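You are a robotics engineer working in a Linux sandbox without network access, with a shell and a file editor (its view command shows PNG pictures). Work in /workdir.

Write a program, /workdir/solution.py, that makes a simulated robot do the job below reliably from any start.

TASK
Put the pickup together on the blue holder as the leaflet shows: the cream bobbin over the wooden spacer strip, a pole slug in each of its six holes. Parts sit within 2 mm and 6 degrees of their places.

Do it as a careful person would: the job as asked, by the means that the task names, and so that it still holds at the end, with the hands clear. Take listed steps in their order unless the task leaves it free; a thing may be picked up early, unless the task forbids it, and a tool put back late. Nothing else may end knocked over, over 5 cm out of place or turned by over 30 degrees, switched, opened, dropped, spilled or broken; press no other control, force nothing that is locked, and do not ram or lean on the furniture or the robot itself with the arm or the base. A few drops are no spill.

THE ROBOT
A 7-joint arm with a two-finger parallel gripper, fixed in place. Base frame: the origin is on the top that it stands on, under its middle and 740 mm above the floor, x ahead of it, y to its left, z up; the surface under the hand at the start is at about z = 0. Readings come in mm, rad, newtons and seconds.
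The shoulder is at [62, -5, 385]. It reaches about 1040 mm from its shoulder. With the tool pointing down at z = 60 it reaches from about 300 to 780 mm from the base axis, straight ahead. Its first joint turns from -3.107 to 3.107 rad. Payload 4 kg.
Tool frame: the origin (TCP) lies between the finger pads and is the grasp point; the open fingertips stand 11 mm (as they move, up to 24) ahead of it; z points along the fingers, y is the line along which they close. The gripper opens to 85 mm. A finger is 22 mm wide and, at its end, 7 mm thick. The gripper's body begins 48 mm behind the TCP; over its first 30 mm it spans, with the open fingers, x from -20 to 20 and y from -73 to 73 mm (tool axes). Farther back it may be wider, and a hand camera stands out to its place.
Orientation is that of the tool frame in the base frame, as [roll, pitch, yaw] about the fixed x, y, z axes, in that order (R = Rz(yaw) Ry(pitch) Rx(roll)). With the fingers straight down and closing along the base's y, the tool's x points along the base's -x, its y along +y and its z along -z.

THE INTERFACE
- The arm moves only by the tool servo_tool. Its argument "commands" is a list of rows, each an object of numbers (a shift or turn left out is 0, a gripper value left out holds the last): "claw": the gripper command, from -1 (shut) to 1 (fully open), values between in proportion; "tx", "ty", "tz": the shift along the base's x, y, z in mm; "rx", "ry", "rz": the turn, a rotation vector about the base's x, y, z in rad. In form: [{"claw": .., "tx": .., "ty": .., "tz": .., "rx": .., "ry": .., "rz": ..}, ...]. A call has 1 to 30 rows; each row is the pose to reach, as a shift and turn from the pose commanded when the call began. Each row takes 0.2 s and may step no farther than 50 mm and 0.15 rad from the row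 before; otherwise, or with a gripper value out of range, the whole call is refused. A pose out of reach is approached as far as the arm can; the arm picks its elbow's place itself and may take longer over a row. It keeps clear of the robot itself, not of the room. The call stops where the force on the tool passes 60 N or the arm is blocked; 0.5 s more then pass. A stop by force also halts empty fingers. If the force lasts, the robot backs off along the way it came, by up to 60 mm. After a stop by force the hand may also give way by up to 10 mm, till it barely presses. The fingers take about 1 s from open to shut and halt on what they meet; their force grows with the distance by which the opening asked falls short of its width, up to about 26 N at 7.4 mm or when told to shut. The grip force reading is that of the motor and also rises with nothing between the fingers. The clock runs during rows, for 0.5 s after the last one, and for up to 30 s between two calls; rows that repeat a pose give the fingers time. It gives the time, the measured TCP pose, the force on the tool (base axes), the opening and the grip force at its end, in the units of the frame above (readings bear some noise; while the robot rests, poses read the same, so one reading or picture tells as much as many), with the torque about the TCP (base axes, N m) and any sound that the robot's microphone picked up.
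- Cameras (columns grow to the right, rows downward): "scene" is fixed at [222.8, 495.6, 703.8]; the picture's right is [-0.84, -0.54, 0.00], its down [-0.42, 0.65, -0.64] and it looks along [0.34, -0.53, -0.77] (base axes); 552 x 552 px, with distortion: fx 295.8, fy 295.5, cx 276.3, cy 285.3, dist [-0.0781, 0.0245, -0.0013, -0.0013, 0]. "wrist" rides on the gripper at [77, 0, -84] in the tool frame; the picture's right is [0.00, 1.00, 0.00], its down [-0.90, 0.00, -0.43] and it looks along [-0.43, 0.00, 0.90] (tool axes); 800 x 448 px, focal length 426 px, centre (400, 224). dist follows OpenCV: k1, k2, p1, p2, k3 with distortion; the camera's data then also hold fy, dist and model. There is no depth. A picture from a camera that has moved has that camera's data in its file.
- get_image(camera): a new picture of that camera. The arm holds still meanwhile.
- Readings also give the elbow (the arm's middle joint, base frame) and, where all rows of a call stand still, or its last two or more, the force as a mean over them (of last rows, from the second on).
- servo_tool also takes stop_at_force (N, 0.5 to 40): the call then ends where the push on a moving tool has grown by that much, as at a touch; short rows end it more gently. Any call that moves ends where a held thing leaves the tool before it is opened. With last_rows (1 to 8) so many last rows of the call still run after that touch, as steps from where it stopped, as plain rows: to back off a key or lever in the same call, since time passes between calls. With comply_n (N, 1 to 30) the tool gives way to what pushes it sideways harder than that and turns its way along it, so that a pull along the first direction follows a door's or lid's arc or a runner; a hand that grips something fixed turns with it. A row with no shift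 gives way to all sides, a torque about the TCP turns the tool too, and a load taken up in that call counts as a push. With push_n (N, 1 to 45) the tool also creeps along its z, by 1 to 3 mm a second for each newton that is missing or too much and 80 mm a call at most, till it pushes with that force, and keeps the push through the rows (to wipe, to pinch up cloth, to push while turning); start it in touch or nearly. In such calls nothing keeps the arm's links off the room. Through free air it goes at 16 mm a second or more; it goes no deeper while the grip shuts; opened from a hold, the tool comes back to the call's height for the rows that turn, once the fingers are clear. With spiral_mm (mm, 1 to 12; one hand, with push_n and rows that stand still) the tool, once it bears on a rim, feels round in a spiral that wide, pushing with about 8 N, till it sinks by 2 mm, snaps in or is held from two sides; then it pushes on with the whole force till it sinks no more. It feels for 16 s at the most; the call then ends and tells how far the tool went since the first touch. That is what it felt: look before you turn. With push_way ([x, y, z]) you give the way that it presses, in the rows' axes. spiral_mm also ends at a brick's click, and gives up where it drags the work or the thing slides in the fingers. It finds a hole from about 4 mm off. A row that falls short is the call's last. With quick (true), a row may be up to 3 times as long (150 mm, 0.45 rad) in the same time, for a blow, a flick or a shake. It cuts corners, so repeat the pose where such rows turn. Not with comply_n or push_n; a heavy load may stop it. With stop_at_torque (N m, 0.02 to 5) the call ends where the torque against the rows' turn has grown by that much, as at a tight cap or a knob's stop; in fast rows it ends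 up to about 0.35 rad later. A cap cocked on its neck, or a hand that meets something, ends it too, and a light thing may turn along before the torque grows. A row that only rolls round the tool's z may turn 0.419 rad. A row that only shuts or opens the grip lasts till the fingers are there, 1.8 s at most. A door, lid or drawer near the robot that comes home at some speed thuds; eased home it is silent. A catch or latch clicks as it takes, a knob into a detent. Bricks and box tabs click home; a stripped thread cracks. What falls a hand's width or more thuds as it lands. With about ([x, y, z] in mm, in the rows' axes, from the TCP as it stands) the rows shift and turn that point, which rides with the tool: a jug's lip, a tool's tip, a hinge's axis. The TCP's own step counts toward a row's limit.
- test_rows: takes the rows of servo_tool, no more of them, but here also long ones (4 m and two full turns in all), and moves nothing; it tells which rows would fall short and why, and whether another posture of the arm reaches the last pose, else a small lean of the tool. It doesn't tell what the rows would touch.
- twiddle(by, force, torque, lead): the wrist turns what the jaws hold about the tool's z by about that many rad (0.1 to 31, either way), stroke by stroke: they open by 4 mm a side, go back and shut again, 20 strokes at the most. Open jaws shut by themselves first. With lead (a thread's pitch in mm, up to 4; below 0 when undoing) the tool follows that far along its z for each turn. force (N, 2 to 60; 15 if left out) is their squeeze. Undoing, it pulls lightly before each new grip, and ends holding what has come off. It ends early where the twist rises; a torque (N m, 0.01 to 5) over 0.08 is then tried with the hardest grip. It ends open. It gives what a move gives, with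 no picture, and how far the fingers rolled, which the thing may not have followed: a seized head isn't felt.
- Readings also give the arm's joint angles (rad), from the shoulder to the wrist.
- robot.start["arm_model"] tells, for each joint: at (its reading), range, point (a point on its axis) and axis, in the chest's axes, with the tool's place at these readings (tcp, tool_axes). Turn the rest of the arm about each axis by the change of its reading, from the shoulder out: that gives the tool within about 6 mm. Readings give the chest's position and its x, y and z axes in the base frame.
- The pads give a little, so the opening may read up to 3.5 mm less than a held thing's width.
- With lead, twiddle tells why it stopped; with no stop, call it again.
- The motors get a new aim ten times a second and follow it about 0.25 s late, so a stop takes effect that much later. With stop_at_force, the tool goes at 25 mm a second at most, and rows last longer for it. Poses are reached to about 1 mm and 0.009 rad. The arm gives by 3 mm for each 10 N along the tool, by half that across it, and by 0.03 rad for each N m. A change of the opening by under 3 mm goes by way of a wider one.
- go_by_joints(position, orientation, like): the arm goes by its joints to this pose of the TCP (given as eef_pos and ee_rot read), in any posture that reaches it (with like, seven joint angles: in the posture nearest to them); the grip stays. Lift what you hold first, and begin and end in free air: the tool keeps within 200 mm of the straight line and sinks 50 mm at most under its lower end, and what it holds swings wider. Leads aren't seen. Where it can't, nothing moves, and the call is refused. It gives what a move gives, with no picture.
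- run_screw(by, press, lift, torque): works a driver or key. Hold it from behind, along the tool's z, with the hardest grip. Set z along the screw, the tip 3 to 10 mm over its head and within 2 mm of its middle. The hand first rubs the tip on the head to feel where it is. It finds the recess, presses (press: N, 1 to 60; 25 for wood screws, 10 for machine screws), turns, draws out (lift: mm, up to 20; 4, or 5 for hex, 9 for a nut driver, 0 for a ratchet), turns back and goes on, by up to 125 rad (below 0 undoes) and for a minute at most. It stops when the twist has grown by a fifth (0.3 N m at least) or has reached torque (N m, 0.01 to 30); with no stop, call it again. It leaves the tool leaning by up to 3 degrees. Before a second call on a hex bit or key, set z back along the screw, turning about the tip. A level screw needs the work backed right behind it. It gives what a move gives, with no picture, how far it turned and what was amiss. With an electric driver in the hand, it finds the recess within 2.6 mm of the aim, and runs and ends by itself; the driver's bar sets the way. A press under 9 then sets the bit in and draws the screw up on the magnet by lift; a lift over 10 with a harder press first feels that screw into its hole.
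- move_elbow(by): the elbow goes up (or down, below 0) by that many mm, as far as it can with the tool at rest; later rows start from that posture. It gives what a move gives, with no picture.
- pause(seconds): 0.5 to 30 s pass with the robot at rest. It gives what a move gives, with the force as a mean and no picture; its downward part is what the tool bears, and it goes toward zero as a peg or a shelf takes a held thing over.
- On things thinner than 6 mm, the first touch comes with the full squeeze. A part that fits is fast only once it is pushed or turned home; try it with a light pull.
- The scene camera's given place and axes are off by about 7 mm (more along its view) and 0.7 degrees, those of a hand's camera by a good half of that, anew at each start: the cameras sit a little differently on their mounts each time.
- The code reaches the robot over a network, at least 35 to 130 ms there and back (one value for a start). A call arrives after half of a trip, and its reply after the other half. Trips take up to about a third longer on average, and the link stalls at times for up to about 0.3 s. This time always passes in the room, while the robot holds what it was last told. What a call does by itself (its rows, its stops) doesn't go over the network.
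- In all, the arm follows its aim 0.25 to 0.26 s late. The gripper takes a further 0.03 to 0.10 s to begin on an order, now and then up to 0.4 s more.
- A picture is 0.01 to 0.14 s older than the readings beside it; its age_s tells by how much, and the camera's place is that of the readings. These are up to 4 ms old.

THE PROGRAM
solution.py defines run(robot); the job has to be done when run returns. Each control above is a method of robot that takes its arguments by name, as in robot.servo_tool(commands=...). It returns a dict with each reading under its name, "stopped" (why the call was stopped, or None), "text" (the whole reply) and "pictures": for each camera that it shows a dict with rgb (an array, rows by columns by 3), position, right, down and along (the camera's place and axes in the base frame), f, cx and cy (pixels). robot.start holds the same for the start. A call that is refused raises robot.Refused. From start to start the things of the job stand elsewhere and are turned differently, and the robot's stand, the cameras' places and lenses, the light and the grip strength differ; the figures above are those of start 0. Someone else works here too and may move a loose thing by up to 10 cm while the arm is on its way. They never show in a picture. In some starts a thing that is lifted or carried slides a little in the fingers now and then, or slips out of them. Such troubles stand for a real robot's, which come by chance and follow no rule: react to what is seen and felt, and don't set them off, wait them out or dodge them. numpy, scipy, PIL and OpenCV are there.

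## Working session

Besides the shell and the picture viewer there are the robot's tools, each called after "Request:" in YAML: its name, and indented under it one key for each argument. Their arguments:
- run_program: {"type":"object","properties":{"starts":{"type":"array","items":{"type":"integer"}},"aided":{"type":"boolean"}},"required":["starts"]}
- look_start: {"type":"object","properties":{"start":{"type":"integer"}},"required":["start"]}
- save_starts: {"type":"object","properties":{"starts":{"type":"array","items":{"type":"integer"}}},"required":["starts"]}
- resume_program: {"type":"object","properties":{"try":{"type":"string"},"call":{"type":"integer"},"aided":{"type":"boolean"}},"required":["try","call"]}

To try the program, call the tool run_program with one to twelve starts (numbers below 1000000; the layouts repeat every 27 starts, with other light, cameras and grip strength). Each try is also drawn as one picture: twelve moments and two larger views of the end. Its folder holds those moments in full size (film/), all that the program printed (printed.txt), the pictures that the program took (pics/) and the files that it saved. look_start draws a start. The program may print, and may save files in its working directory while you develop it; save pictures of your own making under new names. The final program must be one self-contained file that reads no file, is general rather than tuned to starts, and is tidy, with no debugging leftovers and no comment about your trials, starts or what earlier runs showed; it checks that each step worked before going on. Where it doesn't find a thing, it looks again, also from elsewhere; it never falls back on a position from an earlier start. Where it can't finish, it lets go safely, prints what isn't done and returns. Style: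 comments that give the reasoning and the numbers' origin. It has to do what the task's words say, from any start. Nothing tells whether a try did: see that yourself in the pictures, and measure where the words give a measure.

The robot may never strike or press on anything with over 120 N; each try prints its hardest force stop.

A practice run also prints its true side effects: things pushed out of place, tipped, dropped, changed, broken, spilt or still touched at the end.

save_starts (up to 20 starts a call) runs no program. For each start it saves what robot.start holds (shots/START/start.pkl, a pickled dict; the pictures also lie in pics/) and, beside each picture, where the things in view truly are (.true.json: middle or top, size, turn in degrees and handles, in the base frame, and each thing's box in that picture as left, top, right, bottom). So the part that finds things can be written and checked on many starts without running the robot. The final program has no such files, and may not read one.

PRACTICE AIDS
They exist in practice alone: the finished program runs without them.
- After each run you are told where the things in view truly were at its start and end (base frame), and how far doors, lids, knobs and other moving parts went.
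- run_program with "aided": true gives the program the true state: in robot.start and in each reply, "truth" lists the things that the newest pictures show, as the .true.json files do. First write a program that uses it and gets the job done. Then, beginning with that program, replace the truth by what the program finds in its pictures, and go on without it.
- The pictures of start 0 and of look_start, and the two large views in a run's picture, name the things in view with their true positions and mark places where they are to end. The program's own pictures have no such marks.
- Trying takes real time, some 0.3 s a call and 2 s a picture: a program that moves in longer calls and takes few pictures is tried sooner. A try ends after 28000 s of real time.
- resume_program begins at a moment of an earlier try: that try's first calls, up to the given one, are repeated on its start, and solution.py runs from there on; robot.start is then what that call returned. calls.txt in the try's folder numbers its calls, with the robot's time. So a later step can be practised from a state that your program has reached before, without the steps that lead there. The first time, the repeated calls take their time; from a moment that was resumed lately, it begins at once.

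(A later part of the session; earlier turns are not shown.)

```bash
cd /workdir; cat src/a_geom.py src/b_shape.py src/c_view.py src/d_fit.py
```

```text
from functools import cached_property

import cv2
import numpy as np
from scipy import ndimage
from scipy.spatial.transform import Rotation

UP = np.array([0.0, 0.0, 1.0])


# ---------------------------------------------------------------------------------------------
# Poses are 4 x 4 matrices in mm.
# ---------------------------------------------------------------------------------------------

def pose(place=(0, 0, 0), turn=None):
    T = np.eye(4)
    T[:3, 3] = place
    if turn is not None:
        T[:3, :3] = turn
    return T


def rot(vector):
    return Rotation.from_rotvec(np.asarray(vector, float)).as_matrix()


def rotvec(R):
    return Rotation.from_matrix(R[:3, :3]).as_rotvec()


def rot_x(angle):
    return rot([angle, 0, 0])


def rot_y(angle):
    return rot([0, angle, 0])


def rot_z(angle):
    return rot([0, 0, angle])


def inv(T):
    return pose(-T[:3, :3].T @ T[:3, 3], T[:3, :3].T)


def apply(T, points):
    return np.asarray(points, float) @ T[:3, :3].T + T[:3, 3]


def nudge(T, step):
    """T shifted by step[:3] and turned by step[3:], both in its own axes."""
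    return T @ pose(step[:3], rot(step[3:]))


def offset(A, B):
    """The step for which nudge(A, step) is B."""
    D = inv(A) @ B
    return np.r_[D[:3, 3], rotvec(D)]


def unit(v):
    v = np.asarray(v, float)
    return v / (np.linalg.norm(v, axis=-1, keepdims=True) + 1e-12)


def wrap(angle):
    return (angle + np.pi) % (2 * np.pi) - np.pi


def swing(a, b):
    """The least turn that takes the direction a to the direction b."""
    axis = np.cross(a, b)
    return rot(unit(axis) * np.arctan2(np.linalg.norm(axis), np.dot(a, b)))


def heading(T):
    return np.arctan2(T[1, 0], T[0, 0])


def lean(T):
    """Angle between a thing's own z and the vertical."""
    return np.arccos(np.clip(T[2, 2], -1, 1))


# ---------------------------------------------------------------------------------------------
# Shapes: wire models whose edges are matched with the edges in the pictures.
# ---------------------------------------------------------------------------------------------

class Shape:
    """A thing made of upright prisms. It knows its edges and what its solids hide."""

    PLANES = 14  # every solid is kept as this many half spaces, so that all are tested at once

    def __init__(self, spacing=2.0):
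        self.spacing = spacing
        self.edges = np.zeros((0, 14))  # point, tangent, both faces' normals, weight, wall height
        self.rounds = []                # upright round walls, whose outline depends on the view
        self.solids = np.zeros((0, self.PLANES, 4))
        self.prisms = []                # the corners of each solid

    def _edge(self, points, tangents, normal_a, normal_b, weight, height):
        columns = np.broadcast_arrays(points, tangents, normal_a, normal_b)
        rows = np.c_[np.hstack(columns), np.tile([weight, height], (len(points), 1))]
        self.edges = np.vstack([self.edges, rows])

    def _line(self, a, b, normal_a, normal_b, weight, height):
        a, b = np.asarray(a, float), np.asarray(b, float)
        count = int(np.linalg.norm(b - a) / self.spacing + 0.73)
        if count and weight:
            share = (np.arange(count)[:, None] + 0.5) / count
            self._edge(a + share * (b - a), unit(b - a), np.asarray(normal_a, float),
                       np.asarray(normal_b, float), weight, height)

    def _arc(self, x, y, z, radius, start, span, face, weight, height):
        count = max(10, int(radius * span / self.spacing + 0.73))
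        angle = start + span * (np.arange(count) + 0.5) / count
        out = np.c_[np.cos(angle), np.sin(angle), 0 * angle]
        if weight:
            self._edge([x, y, z] + radius * out, np.cross(UP, out), face * UP,
                       out if height else face * UP, weight, height)

    def prism(self, outline, z0, z1):
        """A solid without edges; outline: the corners of a convex polygon, anticlockwise."""
        outline = np.asarray(outline, float)
        normals = unit((np.roll(outline, -1, 0) - outline) @ [[0, -1], [1, 0]])
        planes = np.c_[normals, np.zeros(len(normals)), (normals * outline).sum(1)]
        planes = np.vstack([planes, [0, 0, -1, -z0]] + [[0, 0, 1, z1]] * self.PLANES)
        self.solids = np.concatenate([self.solids, planes[None, :self.PLANES]])
        self.prisms.append(np.array([(x, y, z) for z in (z0, z1) for x, y in outline]))
        return self

    @cached_property
    def skin(self):
        """Points about 1 mm apart along the edges of the solids."""
        lines = []
        for corners in self.prisms:
            low, high = np.split(corners, 2)
            for a, b in zip(np.vstack([low, high, low]),
                            np.vstack([np.roll(low, 1, 0), np.roll(high, 1, 0), high])):
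                lines.append(np.linspace(a, b, int(np.linalg.norm(b - a)) + 1, endpoint=False))
        return np.vstack(lines)

    def box(self, xs, ys, zs, top=1.0, foot=1.0):
        (x0, x1), (y0, y1), (z0, z1) = sorted(xs), sorted(ys), zs
        outline = [(x0, y0), (x1, y0), (x1, y1), (x0, y1)]
        walls = [(0, -1, 0), (1, 0, 0), (0, 1, 0), (-1, 0, 0)]
        for k in range(4):
            a, b = outline[k], outline[(k + 1) % 4]
            self._line((*a, z1), (*b, z1), UP, walls[k], top, z1 - z0)
            self._line((*a, z0), (*b, z0), -UP, walls[k], foot, z1 - z0)
            self._line((*a, z0), (*a, z1), walls[k - 1], walls[k], foot, z1 - z0)
        self.prism(outline, z0, z1)
        return self

    def stadium(self, half, radius, zs, top=1.0, foot=1.0, wall=0.0):
        """A bar with half round ends, whose middles lie at x = +-half."""
        for z, face, weight in ((zs[1], 1, top), (zs[0], -1, foot)):
            for s in (1, -1):
                self._line((-half, s * radius, z), (half, s * radius, z), face * UP, (0, s, 0),
                           weight, zs[1] - zs[0])
                self._arc(s * half, 0, z, radius, -s * np.pi / 2, np.pi, face, weight,
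                          zs[1] - zs[0])
        if wall:
            self.rounds += [(s * half, 0, radius, *zs, s, wall) for s in (1, -1)]
        angle = np.linspace(-np.pi / 2, np.pi / 2, 6)
        end = np.c_[half + radius * np.cos(angle), radius * np.sin(angle)]
        self.prism(np.vstack([end, -end]), *zs)
        return self

    def peg(self, x, y, radius, zs, wall=1.0):
        self.rounds.append((x, y, radius, *zs, 0, wall))
        angle = np.arange(8) * np.pi / 4
        self.prism(np.c_[x + radius * np.cos(angle), y + radius * np.sin(angle)], *zs)
        return self

    def ring(self, x, y, z, radius, face=1, weight=1.0, height=0.0):
        """A circle on a face that looks up (1) or down (-1): a hole's rim, or a peg's so high."""
        self._arc(x, y, z, radius, 0, 2 * np.pi, face, weight, height)
        return self

    def outline(self, eye, blur):
        """Points, tangents and weights of the edges that an eye (given in own axes) sees.

        An edge inside the outline is left out where its wall looks narrower than the blur (mm):
        the search would take the wall's other edge for it.
        """
        points, tangents, normal_a, normal_b, weight, height = np.split(
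            self.edges, [3, 6, 9, 12, 13], axis=1)
        to_eye = unit(eye - points)
        facing = np.c_[(normal_a * to_eye).sum(1), (normal_b * to_eye).sum(1)]
        inner = (facing.min(1) > 0) & (height[:, 0] > 0)
        seen = (facing.max(1) > 0) & ~(inner & (height[:, 0] * facing[:, 1] < blur))
        rows = [np.c_[points, tangents, weight][seen]]
        for x, y, radius, z0, z1, end, weight in self.rounds:
            far = np.hypot(eye[0] - x, eye[1] - y)
            if far < 1.5 * radius:
                continue
            count = max(2, int((z1 - z0) / min(self.spacing, 1.5) + 0.73))
            z = z0 + (z1 - z0) * (np.arange(count) + 0.5) / count
            for s in (1, -1):
                angle = np.arctan2(eye[1] - y, eye[0] - x) + s * np.arccos(radius / far)
                if end * np.cos(angle) >= 0:
                    row = np.tile([x + radius * np.cos(angle), y + radius * np.sin(angle), 0,
                                   0, 0, 1, weight], (count, 1))
                    row[:, 2] = z
                    rows.append(row)
        rows = np.vstack(rows)
        rows = rows[~self.hides(rows[:, :3], eye)]
        return rows[:, :3], rows[:, 3:6], rows[:, 6]

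    def hides(self, points, eye, grow=-0.1):
        """Whether a solid, grown by so much, lies between each point and the eye (own axes)."""
        normals, limits = self.solids[..., :3], self.solids[..., 3] + grow
        room = limits - np.tensordot(points, normals, (1, 2))
        rate = room - (limits - normals @ eye)
        with np.errstate(divide="ignore", invalid="ignore"):
            at = room / rate
        enters = np.where(rate < 0, at, 0).max(2).clip(0)
        leaves = np.where(rate > 0, at, np.where((rate == 0) & (room < 0), -1, 1)).min(2)
        return (enters < leaves.clip(None, 1)).any(1)

    def distance(self, points):
        """About how far the points (own axes) lie outside the solids; below 0 inside."""
        beyond = np.tensordot(points, self.solids[..., :3], (1, 2)) - self.solids[..., 3]
        return beyond.max(2).min(1)


# ---------------------------------------------------------------------------------------------
# Pictures of the hand camera, and the fit of a shape's pose to their edges.
# ---------------------------------------------------------------------------------------------

class View:
    """A picture of the hand camera. Its place is the given one times the mount's error."""

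    def __init__(self, picture, hand):
        self.rgb = np.ascontiguousarray(picture["rgb"], np.uint8)
        axes = np.array([picture["right"], picture["down"], picture["along"]], float).T
        self.given = pose(picture["position"], Rotation.from_matrix(axes).as_matrix())
        self.f = picture["f"]
        self.centre = np.array([picture["cx"], picture["cy"]], float) - 0.5
        self.size = np.array(self.rgb.shape[1::-1])
        self.hand = hand
        self.width = hand.width
        self.fingers = gripper_shape(hand.width)
        self.bare = None

    @cached_property
    def image(self):
        return cv2.GaussianBlur(self.rgb.astype(np.float32) / 255, (0, 0), 0.6)

    @cached_property
    def unhidden(self):
        """1 where the fingers leave the picture free."""
        mask = np.ones(self.rgb.shape[:2], np.float32)
        for corners in self.fingers.prisms:
            hull = cv2.convexHull(self.project(apply(self.tool, corners))[0].astype(np.int32))
            cv2.polylines(cv2.fillConvexPoly(mask, hull, 0), [hull], True, 0, 9)
        return mask

    @property
    def tool(self):
        """The tool's pose; steadier than the pose among the readings."""
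        return self.given @ inv(CAMERA)

    @property
    def camera(self):
        return self.given @ self.hand.mount_error

    @property
    def eye(self):
        return self.camera[:3, 3]

    def project(self, points):
        """Pixels and depths of points of the base frame."""
        local = apply(inv(self.camera), points)
        depth = np.maximum(local[..., 2], 1e-3)
        return self.centre + self.f * local[..., :2] / depth[..., None], depth

    def inside(self, pixels, margin=2):
        return ((pixels > margin) & (pixels < self.size - 1 - margin)).all(-1)

    def shows(self, points):
        """Pixels of points, and whether each is in the picture and clear of the fingers."""
        pixels, depth = self.project(points)
        shown = self.inside(pixels) & (depth > 30)
        shown[shown] = sample(self.unhidden, pixels[shown]) > 0.5
        return pixels, shown

    def rays(self, pixels):
        local = np.c_[(np.atleast_2d(pixels) - self.centre) / self.f,
                      np.ones(len(np.atleast_2d(pixels)))]
        return unit(local @ self.camera[:3, :3].T)


def sample(image, pixels):
    """Bilinear values of an image at pixels of any array shape."""
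    flat = pixels.reshape(-1, 2).astype(np.float32)
    count = len(flat)
    flat = np.vstack([flat, np.zeros((-count % 1024, 2), np.float32)]).reshape(-1, 1024, 2)
    if not count:
        return np.zeros(pixels.shape[:-1] + image.shape[2:], image.dtype)
    values = cv2.remap(image, flat, None, cv2.INTER_LINEAR, borderMode=cv2.BORDER_REPLICATE)
    return values.reshape(-1, *image.shape[2:])[:count].reshape(pixels.shape[:-1] + image.shape[2:])


def edges_in_view(view, shape, T, others=(), reach=1.5):
    """The shape's visible edge points: own and camera coordinates, pixels, normals, weights."""
    camera = view.camera
    to_camera = inv(camera) @ T
    points, tangents, weights = shape.outline(inv(to_camera)[:3, 3],
                                              (reach + 3) * abs(to_camera[2, 3]) / view.f)
    local = apply(to_camera, points)
    depth = np.maximum(local[:, 2:], 1.0)
    pixels = view.centre + view.f * local[:, :2] / depth
    along = tangents @ to_camera[:3, :3].T
    along = along[:, :2] - local[:, :2] / depth * along[:, 2:]
    # An edge that points at the camera is only a dot.
    keep = view.inside(pixels, 3) & (local[:, 2] > 30) & (np.linalg.norm(along, axis=1) > 0.2)
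    for other, place in (*others, (view.fingers, view.tool)):
        keep[keep] = ~other.hides(apply(inv(place) @ T, points[keep]),
                                  apply(inv(place), camera[:3, 3]))
    normals = unit(along) @ [[0, 1], [-1, 0]]
    return points[keep], local[keep], pixels[keep], normals[keep], weights[keep]


def find_edges(view, pixels, normals, reach):
    """Looks along each normal for the colour step that is strong and near.

    Gives its distance in pixels and a weight from 0 (none) to 1 (a clear step).
    """
    steps = np.arange(-np.ceil(reach) - 1.5, np.ceil(reach) + 1.51, 0.5)
    line = pixels[:, None] + steps[:, None] * normals[:, None]
    aside = 0.8 * (normals @ [[0, 1], [-1, 0]])[:, None]
    colours = sum(sample(view.image, line + k * aside) for k in (-1, 0, 1)) / 3
    slope = np.linalg.norm(colours[:, 2:] - colours[:, :-2], axis=2)
    left, middle, right = slope[:, :-2], slope[:, 1:-1], slope[:, 2:]
    # Steps count in proportion to the light there; wood grain stays under about 0.04 a pixel.
    contrast = middle / (colours[:, 2:-2].mean(2) + 0.2)
    clear = contrast ** 2 / (contrast ** 2 + 0.1 ** 2)
    merit = np.sqrt(clear * np.minimum(contrast, 0.5)) * np.exp(-(steps[2:-2] / reach) ** 2)
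    merit[(middle < left) | (middle <= right)] = 0
    row, best = np.arange(len(pixels)), merit.argmax(1)
    left, middle, right = left[row, best], middle[row, best], right[row, best]
    fine = 0.25 * (right - left) / np.maximum(2 * middle - left - right, 1e-6)
    found = merit[row, best] > 0
    return np.where(found, steps[2:-2][best] + fine, 0), clear[row, best] * found


def edge_terms(view, shape, T, reach, others=()):
    """Misses (pixels), weights and their derivatives by a nudge of the thing and of the mount."""
    points, local, pixels, normals, weights = edges_in_view(view, shape, T, others, reach)
    miss, clear = find_edges(view, pixels, normals, reach)
    by_local = np.c_[normals, -(normals * local[:, :2]).sum(1) / local[:, 2]]
    by_local *= view.f / local[:, 2:]
    by_own = by_local @ (inv(view.camera) @ T)[:3, :3]
    return (miss, weights, clear, np.c_[by_own, np.cross(points, by_own)],
            -np.c_[by_local, np.cross(local, by_local)])


def fit(shape, T, views, reaches=(6, 4, 3, 2, 1.5, 1.5), others=(), prior=None, spread=None):
    """Moves the pose T till the shape's edges lie on those of the pictures.

    reaches: how far (pixels) edges are looked for, round by round. prior and spread: a pose
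    that is expected, and how far (mm and rad, own axes) the thing may be from it.
    """
    prior = T if prior is None else prior
    # Misses of neighbouring edge points go together, so that each counts as 1 pixel of error.
    pull = np.diag(1 / np.square(np.r_[10, 10, 10, 0.5, 0.5, 0.5] if spread is None else spread))
    for reach in reaches:
        normal, right = pull.copy(), pull @ offset(T, prior)
        for view in views:
            miss, weights, clear, by_thing, _ = edge_terms(view, shape, T, reach, others)
            weights = weights * clear / (1 + (miss / (0.35 * reach)) ** 2)
            normal += by_thing.T @ (by_thing * weights[:, None])
            right += by_thing.T @ (weights * miss)
        T = nudge(T, np.linalg.solve(normal, right))
    return T


def match(shape, T, views, others=(), least=12):
    """The share of the shape's edges, 0 to 1, that the pictures show where they should be."""
    found = total = 0.0
    for view in views:
        _, _, pixels, normals, weights = edges_in_view(view, shape, T, others)
        miss, clear = find_edges(view, pixels, normals, 1.5)
        found += (weights * clear * np.exp(-(miss / 1.0) ** 2)).sum()
        total += weights.sum()
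    return found / max(total, least)


def calibrate(hand, shape, T, views, reaches, spread):
    """Fits the camera's mount error together with the pose of a thing that stands still.

    The pictures have to come from several sides, since only a turn of the hand tells the two
    apart. The mount is off by about 4 mm and 0.007 rad.
    """
    prior = T
    pull = np.diag(1 / np.square(np.r_[spread, 4, 4, 4, 0.007, 0.007, 0.007]))
    for reach in reaches:
        normal = pull.copy()
        right = pull @ np.r_[offset(T, prior), offset(hand.mount_error, np.eye(4))]
        for view in views:
            miss, weights, clear, by_thing, by_mount = edge_terms(view, shape, T, reach)
            weights = weights * clear / (1 + (miss / (0.35 * reach)) ** 2)
            both = np.c_[by_thing, by_mount]
            normal += both.T @ (both * weights[:, None])
            right += both.T @ (weights * miss)
        step = np.linalg.solve(normal, right)
        T, hand.mount_error = nudge(T, step[:6]), nudge(hand.mount_error, step[6:])
    return T
```

```bash
cd /workdir; cat src/e_hand.py src/f_parts.py src/g_bench.py
```

```text
# ---------------------------------------------------------------------------------------------
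# The arm and its hand.
# ---------------------------------------------------------------------------------------------

# The hand camera's nominal place in the tool frame, as the pictures' data give it.
CAMERA = pose([76.85, 0, -85.3], rot_y(np.radians(-25.5)) @ rot_z(np.pi / 2))
# From arm_model: shoulder, lengths of upper arm and forearm, wrist joint to TCP.
SHOULDER = np.array([60.0, 0.0, 385.0])
UPPER_ARM, FOREARM, WRIST = 421.0, 314.0, 309.5
POINT_DOWN = np.diag([-1.0, 1.0, -1.0])
OPEN = 85.0


def tip_ahead(width):
    """How far the fingertips stand ahead of the TCP at an opening (felt on a flat top)."""
    return float(np.interp(width, [0, 8, 21, 32, 42, 53, 64, 75, 85],
                           [24.2, 24.4, 24.2, 23.6, 22.5, 20.7, 18.1, 14.8, 11.0]))


def gripper_shape(width):
    """Pads, fingers and links in the tool frame, outlined from the hand camera's pictures."""
    shape, tip, inner = Shape(), tip_ahead(width), width / 2
    for s in (1, -1):
        shape.box((-11.3, 11.3), (s * (inner - 0.4), s * (inner + 7.5)), (tip - 38, tip + 0.4))
        shape.box((-11, 11), (s * (inner + 7), s * (inner + 14)), (tip - 20, tip - 6), 0, 0)
        shape.box((-13, 13), (s * (inner + 2), s * (inner + 20)), (tip - 48, tip - 18), 0, 0)
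        shape.box((-20, 20), (s * (inner + 1), s * 75), (tip - 75, tip - 40), 0, 0)
    return shape


def tool_turn(yaw, tilt=(0.0, 0.0)):
    """The tool turned by yaw about the vertical, then tilted by a level rotation vector."""
    return rot([*tilt, 0]) @ rot_z(yaw) @ POINT_DOWN


def yaw_and_tilt(T):
    tilt = swing(-UP, T[:3, 2])
    return heading(tilt.T @ T[:3, :3] @ POINT_DOWN), rotvec(tilt)[:2]


def wrist_of(T):
    return T[:3, 3] - WRIST * T[:3, 2] - SHOULDER


def bearing(T):
    """The direction from the shoulder to the wrist, seen from above."""
    wrist = wrist_of(T)
    return np.arctan2(wrist[1], wrist[0])


def spin_of(T):
    """About the last joint's angle: 0 with the camera away from the robot, +-pi toward it."""
    return wrap(yaw_and_tilt(T)[0] - bearing(T) + np.pi)


def reachable(T, spare=12.0):
    """Whether the arm gets there with so many mm of its length to spare."""
    wrist = wrist_of(T)
    far = np.linalg.norm(wrist)
    if not 250 + spare < far < UPPER_ARM + FOREARM - spare:
        return False
    bend = np.arccos((far ** 2 + FOREARM ** 2 - UPPER_ARM ** 2) / (2 * far * FOREARM))
    forearm = rot(unit(np.cross(UP, wrist)) * bend) @ wrist / far
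    return forearm @ T[:3, 2] > np.cos(1.95)   # the sixth joint ends at 2.04 rad


def way(A, B, pace=40.0, laps=0):
    """Poses from A to B, one for each row, eased in and out; laps are full turns on top."""
    (yaw, tilt_a), (_, tilt_b) = yaw_and_tilt(A), yaw_and_tilt(B)
    turn = wrap(spin_of(B) - spin_of(A)) + wrap(bearing(B) - bearing(A)) + 2 * np.pi * laps
    shift = B[:3, 3] - A[:3, 3]
    # A row may turn by 0.15 rad; easing makes the middle rows a fifth longer.
    angle = np.hypot(turn, np.linalg.norm(tilt_b - tilt_a))
    count = int(np.ceil(max(np.linalg.norm(shift) / pace, angle / 0.115, 1e-6)))
    share = np.arange(1, count + 1) / count
    share -= 0.2 * np.sin(2 * np.pi * share) / (2 * np.pi)
    return [pose(A[:3, 3] + s * shift, tool_turn(yaw + s * turn, tilt_a + s * (tilt_b - tilt_a)))
            for s in share]


def shifted(T, shift):
    return pose(T[:3, 3] + shift, T[:3, :3])


class Hand:
    """Moves the tool to poses of the base frame and keeps the newest readings."""

    def __init__(self, robot):
        self.robot = robot
        self.mount_error = np.eye(4)
        self.read(robot.start)

    def read(self, reply):
        self.pose = pose(reply["eef_pos"], Rotation.from_euler("xyz", reply["ee_rot"]).as_matrix())
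        self.joints = np.array(reply["joint angles"], float)
        self.width = reply["width"]
        self.stopped = reply["stopped"]
        self.reply = reply

    def look(self):
        view = View(self.robot.get_image(camera="wrist")["pictures"]["wrist"], self)
        self.pose = view.tool
        return view

    def spin_at(self, T):
        """About the last joint's angle at T, if it turns the short way from here."""
        return self.joints[6] + wrap(spin_of(T) - spin_of(self.pose))

    def rows(self, poses):
        steps = [np.r_[T[:3, 3] - self.pose[:3, 3], rotvec(T[:3, :3] @ self.pose[:3, :3].T)]
                 for T in poses]
        return [dict(zip(("tx", "ty", "tz", "rx", "ry", "rz"), map(float, step)))
                for step in steps]

    def can_go(self, *poses):
        return "would fall short" not in self.robot.test_rows(commands=self.rows(poses))

    def follow(self, poses, tend_elbow=True):
        """Through free air along the poses. Tells whether the tool got to the last one."""
        # Rows are turns from the call's start, so that one call has to stay under half a turn.
        for part in np.array_split(np.arange(len(poses)), -(-len(poses) // 21)):
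            ahead = way(self.pose, poses[part[0]])[:8] + [poses[k] for k in part[1:]]
            self.read(self.robot.servo_tool(commands=self.rows(ahead)))
            miss = offset(self.pose, ahead[-1])
            if self.stopped or np.linalg.norm(miss[:3]) > 5 or np.linalg.norm(miss[3:]) > 0.03:
                return False
            if tend_elbow:
                self.lift_elbow()
        return True

    def go(self, T, pace=40.0):
        return self.follow(way(self.pose, T, pace), False)

    def feel(self, shift, step=1.0, force=2.5):
        """Moves by a shift in short rows till the tool touches something; tells whether it did.

        A plain call draws a fresh offset of about 0.5 mm; a complying one keeps the last.
        """
        count = max(1, int(round(np.linalg.norm(shift) / step)))
        for part in np.array_split(np.arange(count), -(-count // 30)):
            poses = [shifted(self.pose, np.multiply(shift, (k + 1) / count))
                     for k in range(len(part))]
            self.read(self.robot.servo_tool(commands=self.rows(poses), stop_at_force=force,
                                            comply_n=15))
            if self.stopped:
                return True
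        return False

    def rub(self, shift, force=4.0):
        """Draws the tool along by a level shift while it presses down."""
        count = int(np.linalg.norm(shift) / 1.5) + 1
        shares = np.r_[0, 0, np.arange(1, count + 1) / count, 1, 1, 1]
        self.read(self.robot.servo_tool(
            commands=self.rows([shifted(self.pose, share * shift) for share in shares]),
            push_n=force))

    def grip(self, width):
        claw = float(np.clip(width / (OPEN / 2) - 1, -1, 1))
        self.read(self.robot.servo_tool(commands=[{"claw": claw}]))

    def lift_elbow(self):
        """Left to itself, the elbow drifts sideways and down, to where the leaflets stand."""
        wrist = wrist_of(self.pose)
        far = np.linalg.norm(wrist)
        along = (UPPER_ARM ** 2 - FOREARM ** 2 + far ** 2) / (2 * far)
        most = np.sqrt(max(UPPER_ARM ** 2 - along ** 2, 0)) * np.hypot(*wrist[:2]) / far
        now = self.reply["elbow"][2] - SHOULDER[2] - along * wrist[2] / far
        if now < 0.6 * most - 15:
            print(f"  elbow {now:.0f} of {most:.0f}", self.joints.round(1))  # DEV
            self.read(self.robot.move_elbow(by=float(0.9 * most - now)))

    def untwist(self):
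        """Takes the arm by its joints to a posture like the one it began in; the tool stays."""
        like = np.array(self.robot.start["joint angles"], float)
        like[0] += bearing(self.pose) - np.arctan2(*self.robot.start["eef_pos"][1::-1])
        like[6] = spin_of(self.pose)
        try:
            self.read(self.robot.go_by_joints(
                position=self.pose[:3, 3].tolist(), like=like.tolist(),
                orientation=Rotation.from_matrix(self.pose[:3, :3]).as_euler("xyz").tolist()))
        except self.robot.Refused:
            pass


# ---------------------------------------------------------------------------------------------
# The parts. All sizes were measured with the hand camera, by fitting these models to close
# pictures from several sides. Each part's origin is the middle of its underside, x its long way.
# ---------------------------------------------------------------------------------------------

BOARD_TOP = 8.7
HOLDER_TOP = 16.0
PIN_X, PIN_Y = 31.0, 9.6                  # the baseplate's four brass pins
PLATE_TOP = 10.0
HOLE_XS = 10.0 * (np.arange(6) - 2.5)     # a bobbin's poles
SLUG_RADIUS, SLUG_LENGTH = 2.4, 14.0


def holder_shape():
    # Its edges are bevelled, so that they show 0.3 mm inside the 112 x 60 mm block.
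    shape = Shape(3.0).box((-55.7, 55.7), (-29.7, 29.7), (0, HOLDER_TOP), foot=0.5)
    for s in (1, -1):
        shape.peg(s * 41, 0, 1.9, (HOLDER_TOP, HOLDER_TOP + 5))
    return shape


def board_shape():
    """What is fixed round the holder, in its frame: board, brown rack and four wooden rests."""
    shape = Shape(6.0).box((-210, 210), (-90, 90), (-BOARD_TOP, 0), 0.3, 0)
    shape.box((85, 195), (-73, 3), (0, 4))
    for x in (-163, -117):
        for y in (64, 22):
            shape.box((x - 3, x + 3), (y - 11, y + 11), (0, 8), 0.3, 0)
    return shape


def baseplate_shape():
    """The dark keeper bar lies on its -y side."""
    shape = Shape().box((-35.1, 35.1), (-18.9, 18.9), (PLATE_TOP - 1.5, PLATE_TOP))
    shape.box((-34.9, 34.9), (-12.7, -6.6), (PLATE_TOP, PLATE_TOP + 3.9))
    for s in (1, -1):
        shape.box((s * 35, s * 47.4), (-6.9, 6.9), (0, 1.9))
        shape.box((s * 33.5, s * 35), (-6.9, 6.9), (0, PLATE_TOP - 1.5), 0, 0)
        shape.ring(s * 41, 0, 1.9, 2.6)
        shape.box((s * 29, s * 32.5), (-4.9, 4.9), (PLATE_TOP, PLATE_TOP + 3), 0.6, 0.2)
        shape.peg(s * PIN_X, PIN_Y, 1.3, (PLATE_TOP, 21))
        shape.peg(s * PIN_X, -PIN_Y, 1.3, (PLATE_TOP + 3.9, 21))
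    return shape


def spacer_shape():
    shape = Shape().box((-35, 35), (-3.1, 3.1), (0, 4))
    for s in (1, -1):
        shape.ring(s * PIN_X, 0, 4, 1.87).ring(s * PIN_X, 0, 0, 1.87, -1)
    return shape


def magnet_shape():
    return Shape().box((-27.95, 27.95), (-6, 6), (0, 3.9))


def bobbin_shape(screws):
    shape = Shape().stadium(26.65, 9.25, (11, 12)).stadium(26.65, 9.25, (0, 1), 0.5, 0.5)
    shape.stadium(26.65, 8.6, (1, 11), 0, 0, wall=1)
    for z, face in ((12, 1), (0, -1)):
        for x in (PIN_X, -PIN_X):
            shape.ring(x, 0, z, 1.75, face, 0.4 if screws else 1)
        for x in HOLE_XS:
            if not screws:
                shape.ring(x, 0, z, 2.6, face)
            elif face > 0:
                shape.ring(x, 0, 13.4, 2.6).peg(x, 0, 2.4, (12, 13.3), wall=0)
    return shape


def slug_shape():
    shape = Shape(1.2).peg(0, 0, SLUG_RADIUS, (0.3, SLUG_LENGTH - 0.4))
    shape.ring(0, 0, SLUG_LENGTH - 0.3, 2.3, 1, height=SLUG_LENGTH)
    return shape.ring(0, 0, 0.3, 2.3, -1, height=SLUG_LENGTH)


class Kind:
    """What there is to know about a sort of part.

    tints: ranges of the colours it shows, as they differ from the wood's (see tints()).
    turns: the turns after which it is the same part. entry: how high over its seat it first can
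    catch on something. drop: from how high it may be let go, being guided the rest of the way.
    """

    def __init__(self, name, shape, size, tints, turns, entry, drop):
        self.name, self.shape, self.size, self.tints = name, shape, np.array(size), tints
        self.turns = [pose(self.middle - R @ self.middle, R) for R in turns]
        self.entry, self.drop = entry, drop

    @property
    def middle(self):
        return self.size[2] / 2 * UP


GREY = ((-0.3, -0.05), (-0.5, -0.09), (-1.2, 1))
DARK = ((-0.3, -0.03), (-0.5, -0.2), (-3, -0.5))
CREAM = ((-0.3, -0.06), (-0.3, -0.07), (0, 1))
RED_WOOD = ((0.3, 0.52), (-0.08, 0.15), (-1.1, -0.2))
COPPER = ((0.3, 1.2), (0.1, 1), (-2, 0.2))
END_FOR_END = [np.eye(3), rot_z(np.pi)]
ANY_WAY = END_FOR_END + [rot_x(np.pi), rot_y(np.pi)]

HOLDER, BOARD = holder_shape(), board_shape()
BASEPLATE = Kind("baseplate", baseplate_shape(), (76, 38, 10), [GREY], [np.eye(3)], 6, 3)
SPACER = Kind("spacer strip", spacer_shape(), (70, 6.2, 4), [RED_WOOD], ANY_WAY, 12, 6)
MAGNET = Kind("magnet", magnet_shape(), (56, 12, 3.9), [DARK], ANY_WAY, 4, 4.4)
BLACK = Kind("black bobbin", bobbin_shape(True), (70, 18.5, 12), [DARK, COPPER], END_FOR_END, 8, 4)
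WHITE = Kind("cream bobbin", bobbin_shape(False), (70, 18.5, 12), [CREAM, COPPER], ANY_WAY, 12, 6.5)
SLUG = Kind("pole slug", slug_shape(), (4.8, 4.8, SLUG_LENGTH), [GREY],
            [np.eye(3), rot_x(np.pi)], 12, 8.5)
HOLDER_KIND = Kind("holder", HOLDER, (112, 60, HOLDER_TOP), [], END_FOR_END, 0, 0)


# ---------------------------------------------------------------------------------------------
# The workplace, and moves that keep clear of it.
# ---------------------------------------------------------------------------------------------

# Spheres round the hand and the wrist, outlined from the scene camera: tool's x, y, z, radius.
BODY = np.array([(0, 50, -50, 26), (0, -50, -50, 26), (81, 0, -97, 28), (0, 0, -110, 45),
                 (-50, 0, -105, 28), (56, 30, -150, 25), (56, -30, -150, 25), (0, 0, -180, 48),
                 (0, 0, -260, 50), (0, 0, -320, 55)], float)
STAND = Shape().box((-125, 125), (-115, 230), (0, 105))   # the plate that the arm stands on
# The leaflet leans back by 150 mm over its height. Before its foot is seen, it may be anywhere
# off the board's left end.
EASEL = Shape().prism([(-3, 0), (165, 0), (165, 270), (140, 270)], -450, 2)
ANY_EASEL = Shape().box((-720, -225), (-125, 125), (-10, 262))
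BACK = Shape().box((-900, 900), (520, 1500), (-10, 1500))   # two more easels, and the wall
CRUISE = 62.0   # over the tallest things about: the guitar (45 mm), the finished pickup (53 mm)
HIGH = 310.0    # over the easels, which are 265 mm tall


class Setback(Exception):
    """A step didn't work out."""


class Views:
    """The tool's turns and the places in the picture from which a view is chosen."""

    turns = np.repeat([0, 0.3, -0.3, 0.7, -0.7, 1.2, -1.2, 1.8, -1.8, 2.5, -2.5, np.pi], 33)
    tilts = np.tile([(0, 0)] + [(size * np.cos(k * np.pi / 4), size * np.sin(k * np.pi / 4))
                                for size in (0.12, 0.25, 0.38, 0.52) for k in range(8)], (12, 1))
    axes = np.array([tool_turn(turn, tilt) for turn, tilt in zip(turns, tilts)])
    # Pixels from the middle; the upper part of the picture is the one the fingers leave free.
    pixels = np.array([(u, v) for u in range(-210, 211, 70) for v in (-100, -40, 20)])


class Bench:
    """What is known of the workplace, and the ways to move and look about in it."""

    def __init__(self, robot):
        self.hand = Hand(robot)
        self.holder = None
        self.tall = [(STAND, np.eye(4))]

    def fingertips(self, T, width=None):
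        width = self.hand.width if width is None else width
        return apply(T, [(x, s * (width / 2 + 7), tip_ahead(width)) for x in (-11, 11)
                         for s in (1, -1)])

    def lowest(self, T):
        return min(self.fingertips(T)[:, 2].min(), (apply(T, BODY[:, :3])[:, 2] - BODY[:, 3]).min())

    def room(self, T, width=None):
        """The gap between the hand at T and the tall things."""
        points = np.vstack([apply(T, BODY[:, :3]), self.fingertips(T, width)])
        radii = np.r_[BODY[:, 3], np.full(4, 6)]
        return min((shape.distance(apply(inv(place), points)) - radii).min()
                   for shape, place in self.tall)

    def route(self, T, floor, laps):
        """The rows of the shortest way to T that crosses over the floor height, or None."""
        here = self.hand.pose
        least = min(12, self.room(here) - 1, self.room(T) - 1)
        detours = [[]]
        if self.holder is not None:
            over = apply(self.holder, [40, 40, 130])
            detours += [[pose(over, end[:3, :3]) for end in (here, T)]]
        for height in (floor, floor + 60, HIGH):
            for detour in detours:
                stops = [shifted(stop, max(0, height - self.lowest(stop)) * UP)
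                         for stop in (here, *detour, T)]
                stops, poses = [here, *stops, T], []
                for k, (A, B) in enumerate(zip(stops, stops[1:])):
                    turning = k == len(stops) // 2 - 1
                    if np.abs(A - B).max() > 0.01 or turning and laps:
                        poses += way(A, B, laps=laps * turning)
                if all(self.room(P) >= least and reachable(P, 1) for P in poses):
                    return poses
        return None

    def travel(self, T, floor=CRUISE):
        """Goes to T through free air, turning the way round that the last joint allows."""
        hand, limit = self.hand, np.pi + 0.2   # the elbow makes up for a little
        for attempt in range(4):
            spin = hand.spin_at(T)
            poses = self.route(T, floor, -int(np.sign(spin)) * (abs(spin) > limit))
            if poses is None:
                raise Setback("there is no free way")
            if not poses or hand.follow(poses):
                return
            if hand.stopped:
                raise Setback(hand.stopped)
            if abs(hand.joints[6]) > 3 and limit > 3:
                limit = 3
            elif attempt < 2:
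                self.untwist()
        raise Setback("the arm can't get there")

    def untwist(self):
        """The wrist swings wide as it flips back, so that this is done high over the holder."""
        place = self.hand.pose[:3, 3] if self.holder is None else self.holder[:3, 3]
        T = pose([*place[:2], HIGH + 50], tool_turn(yaw_and_tilt(self.hand.pose)[0]))
        poses = self.route(T, CRUISE, 0)
        if poses is not None and (not poses or self.hand.follow(poses)):
            self.hand.untwist()

    def look_at(self, point, far, sight, yaw=None, pixel=None, floor=CRUISE):
        """Takes a picture of a point, as nearly as may be along the wanted line of sight.

        yaw and pixel: the tool's yaw and the point's place in the picture, where they matter.
        """
        hand = self.hand
        firm = yaw is not None
        axes = rot_z(yaw if firm else yaw_and_tilt(hand.pose)[0]) @ Views.axes
        rays = unit(np.c_[Views.pixels, np.full(len(Views.pixels), 426)])
        sights = np.einsum("aij,bj->abi", axes, rays @ CAMERA[:3, :3].T)
        aside = np.linalg.norm(Views.pixels - (pixel or (0, -40)), axis=1)
        cost = (3 * np.arccos(np.clip(sights @ unit(sight), -1, 1))
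                + (np.abs(Views.turns) * (0.6 if firm else 0.25)
                   + 1.2 * np.linalg.norm(Views.tilts, axis=1))[:, None]
                + aside / (60 if pixel else 700))
        farther = np.array([0, 25, 60, 110])
        cost = cost[..., None] + farther / 90
        tried = 0
        for index in np.argsort(cost, axis=None)[:4000]:
            a, b, c = np.unravel_index(index, cost.shape)
            T = pose(point - sights[a, b] * (far + farther[c]) - axes[a] @ CAMERA[:3, 3], axes[a])
            if (abs(spin_of(T)) < 2.7 and self.lowest(T) > floor - 8 and reachable(T)
                    and self.room(T) > 15):
                try:
                    self.travel(T, min(floor, self.lowest(T)))
                    return hand.look()
                except Setback:
                    tried += 1
                    if tried == 3:
                        break
        return None

    def yaw_for(self, point, spin):
        """The tool's yaw over a point, for an angle of the last joint."""
        return spin + np.arctan2(point[1], point[0] - SHOULDER[0]) - np.pi


def slanted(direction, angle):
    """A line of sight that leans from straight down toward a compass direction."""
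    return np.array([np.sin(angle) * np.cos(direction), np.sin(angle) * np.sin(direction),
                     -np.cos(angle)])
```

```bash
cd /workdir; cat src/h_holder.py src/i_terrain.py
```

```text
# ---------------------------------------------------------------------------------------------
# Finding the holder, and calibrating the hand camera on it.
# ---------------------------------------------------------------------------------------------

def blobs(mask, least):
    """The pixels (column, row) of each connected patch of a mask that has at least so many."""
    labels, _ = ndimage.label(mask)
    for label, box in enumerate(ndimage.find_objects(labels), 1):
        rows, columns = np.nonzero(labels[box] == label)
        if len(rows) >= least:
            yield np.c_[columns + box[1].start, rows + box[0].start]


def on_level(eye, rays, z):
    """Where rays from an eye meet the height z."""
    return eye + rays * ((z - eye[2]) / np.minimum(rays[..., 2:], -0.05))


def bluish(rgb, glare=False):
    """Blue paint; unlike the teal guitar, it has less green than blue. Glare bleaches it to grey,
    while wood keeps under 0.8 of blue to its red."""
    red, green, blue = np.moveaxis(cv2.blur(rgb.astype(np.float32), (3, 3)) + 5, 2, 0)
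    if glare:
        return (blue > 0.92 * red) & (blue > 0.96 * green)
    return (blue > 1.12 * red) & (blue > 1.04 * green)


def frame_of(points):
    """Middle, length, width and direction of the least rectangle round points, from above."""
    middle, (a, b), angle = cv2.minAreaRect(points[:, :2].astype(np.float32))
    return np.array(middle), max(a, b), min(a, b), np.radians(angle + 90 * (b > a))


def blue_places(picture):
    """Where the scene camera shows blue on the bench, the likeliest for the holder first."""
    axes = np.array([picture["right"], picture["down"], picture["along"]], float)
    places = []
    for pixels in (*blobs(bluish(picture["rgb"]), 60), *blobs(bluish(picture["rgb"], True), 60)):
        local = np.c_[(pixels - [picture["cx"], picture["cy"]]) / picture["f"],
                      np.ones(len(pixels))]
        points = on_level(np.array(picture["position"], float), unit(local @ axes), 20)
        middle, length, width, _ = frame_of(points)
        new = all(np.linalg.norm(middle - place[:2]) > 60 for _, place in places)
        ahead = middle[0] > 200 and np.linalg.norm(middle) < 750
        if new and ahead and 60 < length < 150 and 35 < width < 95:
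            places.append((abs(length - 112) + abs(width - 60), np.r_[middle, 20]))
    return [place for _, place in sorted(places, key=lambda p: p[0])]


def holder_in(view):
    """The holder's pose if a picture shows it, with the brown rack on its +x side."""
    eye, best = view.camera[:3, 3], (0.3, None)
    for pixels in (*blobs(bluish(view.rgb), 600), *blobs(bluish(view.rgb, True), 600)):
        middle, length, width, angle = frame_of(on_level(eye, view.rays(pixels), 20))
        if not (95 < length < 140 and 50 < width < 90):
            continue
        for turn in (angle, angle + np.pi):
            T = fit(HOLDER, pose([*middle, BOARD_TOP], rot_z(turn)), [view], (10, 8, 6, 4, 3, 2),
                    spread=[20, 20, 3, 0.005, 0.005, 0.2])
            rack, _ = view.project(apply(T, [(x, y, 4) for x in (95, 120, 160, 185)
                                             for y in (-65, -35, -5)]))
            board, _ = view.project(apply(T, [(-x, -y, 0) for x in (75, 95, 140, 185)
                                              for y in (-40, 0, 45)]))
            if min(view.inside(rack).sum(), view.inside(board).sum()) < 4:
                continue
            rack, board = (np.median(sample(view.image, p[view.inside(p)]), 0)
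                           for p in (rack, board))
            # The rack is brown: much darker than the board, and unlike the fingers not grey.
            if rack[1] < 0.75 * board[1] and rack[0] > 1.1 * rack[2]:
                best = max(best, (match(HOLDER, T, [view]), T), key=lambda b: b[0])
    return best[1]


def find_holder(bench, scene):
    """Looks from high up at whatever is blue, and round the place where the hand began.

    The walls aren't known yet, so that the hand goes nowhere else. Turning the camera over a
    place shows all within 400 mm of it.
    """
    hand = bench.hand
    places = blue_places(scene)[:2] + [hand.pose[:3, 3] * [1, 1, 0]]
    for spins in ((1.5, 0.3), (-0.9, -2.1, 2.4)):
        for place in places:
            for spin in spins:
                yaw = bench.yaw_for(place, spin * np.sign(hand.robot.start["joint angles"][6]))
                view = bench.look_at(place, 440, slanted(yaw, 0.15), yaw, (0, -40), HIGH)
                T = holder_in(view) if view else None
                if T is not None:
                    return pose([*T[:2, 3], BOARD_TOP], rot_z(heading(T)))
    raise Setback("the blue holder was not found")


def calibrate_on_holder(bench, views, reaches):
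    # The holder stands level, and its height is known from the touch.
    bench.holder = calibrate(bench.hand, HOLDER, bench.holder, views, reaches,
                             [20, 20, 0.02, 1e-4, 1e-4, 0.1])


def measure_holder(bench):
    """Pictures from all round, near and far, tell the mount's error; a touch tells the height."""
    hand, side = bench.hand, np.sign(bench.hand.joints[6])
    top, views = apply(bench.holder, [0, 0, HOLDER_TOP]), []
    for spin, far, slant, pixel in ((2.3, 300, 0.1, (-210, -100)), (1.4, 185, 0.0, (140, -40)),
                                    (0.5, 200, 0.6, (-140, -40)), (-0.5, 300, 0.1, (210, -100)),
                                    (-1.4, 185, 0.0, (-140, -40)), (-2.3, 190, 0.55, (70, -40))):
        yaw = bench.yaw_for(top, side * spin)
        views += filter(None, [bench.look_at(top, far, slanted(yaw, slant), yaw, pixel)])
    calibrate_on_holder(bench, views, (24, 20, 16, 12, 8, 6, 4, 3, 2, 2))
    hand.grip(0)
    yaw = min((heading(bench.holder) + k * np.pi / 2 for k in range(4)),
              key=lambda y: abs(wrap(y - bench.yaw_for(top, -side * 1.7))))
    bench.travel(pose(apply(bench.holder, [0, 0, HOLDER_TOP + tip_ahead(0) + 8]), tool_turn(yaw)))
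    if not hand.feel(-16 * UP):
        raise Setback("the holder's top was not felt")
    bench.holder[2, 3] = hand.look().tool[2, 3] - tip_ahead(0) - HOLDER_TOP
    hand.go(shifted(hand.pose, 40 * UP))
    hand.grip(OPEN)
    calibrate_on_holder(bench, views, (4, 3, 2, 2, 1.5, 1.5))
    return views


def survey(bench, wide=False):
    """Pictures of the board and a hand's width round it, each place from several sides."""
    side, views = np.sign(bench.hand.joints[6]), []
    lanes = ((145, 1.7, 1), (35, 0, -1), (-75, -1.7, 1))
    xs = (-205, -110, -15, 80, 175, 270)
    if wide:
        lanes = ((240, 1.7, 1), (135, 0.6, -1), (30, -0.6, 1), (-75, -1.7, -1))
        xs = (-250, -160, -65, 30, 125, 220, 320)
    for y, spin, sense in lanes:
        for x in xs[::sense]:
            point = apply(bench.holder, [x, y, 0])
            yaw = bench.yaw_for(point, side * spin)
            views.append(bench.look_at(point, 245, slanted(yaw, 0.15), yaw, (0, -40)))
    return [view for view in views if view]


def look_round(bench, place, radius):
    """Pictures of a place and of what is within a radius of it and a little more."""
    start = yaw_and_tilt(bench.hand.pose)[0]
    views = [bench.look_at(place + rot_z(start + k * np.pi / 3) @ [radius, 0, 0], 240,
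                           slanted(start, 0.15)) for k in range(6)]
    return [view for view in views if view]


# ---------------------------------------------------------------------------------------------
# A height map of the bench, in the holder's frame, for the fingers to find their way down.
# ---------------------------------------------------------------------------------------------

FRONT_EDGE = -134.0   # of the bench, in the holder's y; beyond it the pictures show the floor


def tints(image):
    """Red over green, green over blue, and green, as logarithms: shade leaves the first two."""
    red, green, blue = np.moveaxis(np.log(image + 0.03), -1, 0)
    return np.stack([red - green, green - blue, green], -1)


def within(values, low, high, soft):
    """1 between low and high, falling to 0 at soft beyond them."""
    return np.clip(1 + np.minimum(values - low, high - values) / soft, 0, 1)


def gather(views, image_of, points):
    """Sums images of the views at points; gives the sums and how many views show each point."""
    total, seen = np.zeros((2, *points.shape[:-1]), np.float32)
    for view in views:
        pixels, shown = view.shows(points)
        if shown.any():
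            total[shown] += sample(image_of(view), pixels[shown])
            seen += shown
    return total, seen


class Terrain:
    """Knows the board by its model, and other things by where no bare bench is to be seen."""

    CORNER, SIZE = np.array([-340, -200]), (520, 760)   # cells of 1 mm: rows along y, columns x
    LEVELS = np.array([1.5, 4, 7, 10, 14, 18, 23, 30, 38, 46])

    def __init__(self, holder, views):
        self.holder = holder
        self.ground, self.clutter = np.zeros((2, *self.SIZE), np.float32)
        rows, columns = np.mgrid[:self.SIZE[0]:2, :self.SIZE[1]:2]
        self.grid = apply(holder, np.dstack([columns, rows, 0 * rows]) + [*self.CORNER, 0])
        self.build_ground([])
        self.on_bench = rows + self.CORNER[1] > FRONT_EDGE
        # Most of the board is bare, so that the median there is the tint of wood in this light.
        board = apply(holder, [(x, y, 0) for x in range(-200, 80, 10) for y in range(-85, 90, 10)])
        seen = [(view, view.project(board)[0]) for view in views]
        self.wood = np.median(np.vstack([tints(sample(view.image, pixels[view.inside(pixels)]))
                                         for view, pixels in seen]), 0)
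        self.carve(views, holder[:3, 3], 600)

    def build_ground(self, parts):
        """The ground is what is fixed: bench, board, holder and the parts seated on it."""
        self.ground[:] = 0
        for solid in [(BOARD, self.holder), (HOLDER, self.holder)] + [
                part.solid for part in parts if part.seated]:
            self.stamp(self.ground, *solid)
        self.grid[..., 2] = self.ground[::2, ::2]

    def gap_under(self, shape, T):
        """How far a level thing's underside is over the ground that would bear it."""
        points = apply(T, shape.skin)
        points = points[points[:, 2] < points[:, 2].min() + 0.5]
        return points[:, 2].min() - np.percentile(self.read(self.ground, points), 90)

    def cells(self, points):
        return apply(inv(self.holder), points)[..., :2] - self.CORNER

    def read(self, heights, points):
        return sample(heights, self.cells(points))

    def outline(self, points, grow=0.0):
        """The cells under the convex hull of points."""
        mask = np.zeros(self.SIZE, np.uint8)
        hull = cv2.convexHull(np.round(16 * self.cells(points)).astype(np.int32))
        cv2.fillConvexPoly(mask, hull, 1, shift=4)
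        if grow:
            cv2.polylines(mask, [hull], True, 1, int(2 * grow), shift=4)
        return mask > 0

    def stamp(self, heights, shape, T):
        for corners in shape.prisms:
            corners = apply(T, corners)
            under = self.outline(corners)
            heights[under] = np.maximum(heights[under], corners[:, 2].max())

    def tinted(self, view):
        """The picture's tints, as they differ from the wood's."""
        return tints(cv2.GaussianBlur(view.image, (0, 0), 0.8)) - self.wood.astype(np.float32)

    def over_bench(self, view):
        """False for the pixels that look past the bench's front edge."""
        edge = apply(self.holder, [(x, FRONT_EDGE + 1, -BOARD_TOP) for x in (100, 0)])
        normal = np.cross(*(edge - view.eye)) @ view.camera[:3, :3]
        rows, columns = np.ogrid[:view.size[1], :view.size[0]]
        return (normal[0] * (columns - view.centre[0]) + normal[1] * (rows - view.centre[1])
                + normal[2] * view.f > 0)

    def around(self, T, parts):
        """The things that may hide something at T."""
        return [(BOARD, self.holder), (HOLDER, self.holder)] + [
            part.solid for part in parts if np.linalg.norm(part.middle - T[:3, 3]) < 90]

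    def bare(self, view):
        """For each pixel, from 0 to 1, how surely it shows wood, the flat mailer or the floor."""
        if view.bare is None:
            red, yellow, light = np.moveaxis(self.tinted(view), 2, 0)
            # Where the red channel is near its limit, it tells too little red.
            red = np.where(view.image[..., 0] > 0.9, np.maximum(red, 0), red)
            wood = (within(red, -0.04, 0.1, 0.03) * within(yellow, -0.06, 0.16, 0.04)
                    * within(light, -0.9, 1, 0.2))
            mailer = within(red, -0.7, -0.48, 0.06) * within(yellow, -0.06, 0.05, 0.03)
            view.bare = np.max([wood, mailer, ~self.over_bench(view)], 0).astype(np.float32)
        return view.bare

    def carve(self, views, middle, radius):
        """A point in the air is free if some picture shows bare ground behind it.

        A thing stands on the ground, so that its height is that of the lowest free point.
        """
        # The rack and the holder are not of wood, and only parts lie on them.
        todo = ((np.linalg.norm(self.grid[..., :2] - middle[:2], axis=2) < radius)
                & (self.grid[..., 2] < self.holder[2, 3] + 1) & self.on_bench)
        heights = np.full(todo.shape, np.nan, np.float32)
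        for level in self.LEVELS:
            air = self.grid[todo] + level * UP
            free, seen = gather(views, self.bare, air)
            free = free > np.minimum(1.2, 0.35 * seen)
            if level == self.LEVELS[0]:
                heights[todo] = np.where(free, 0, np.where(seen >= 2, air[:, 2], np.nan))
                todo[todo] = ~free & (seen >= 2)
            else:
                heights[todo] = air[:, 2]
                todo[todo] = ~free
        heights = np.where(np.isnan(heights), self.clutter[::2, ::2], heights)
        # Shiny things mirror the wood here and there, which leaves holes in them.
        self.clutter = ndimage.grey_closing(heights, 3).repeat(2, 0).repeat(2, 1)

    def clear(self, part):
        """Forgets what was seen where a part lay."""
        self.clutter[self.outline(apply(part.pose, part.kind.shape.skin), 2.5)] = 0

    def easel(self):
        """The leaflet's easel as a shape and its pose, from its white foot; None if not seen."""
        # Parts that touch it are narrower than the opening.
        foot = ndimage.binary_opening(self.clutter[:, :135] > 0, np.ones((41, 21)))
        labels, _ = ndimage.label(foot)
        rows, columns = np.nonzero(labels == (labels[-self.CORNER[1], 15] or -1))
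        if len(rows) < 2000:
            return None
        corner = self.CORNER + [columns.max(), rows.min()]
        return EASEL, self.holder @ pose([*corner, -BOARD_TOP], np.roll(np.eye(3), 1, 0))
```

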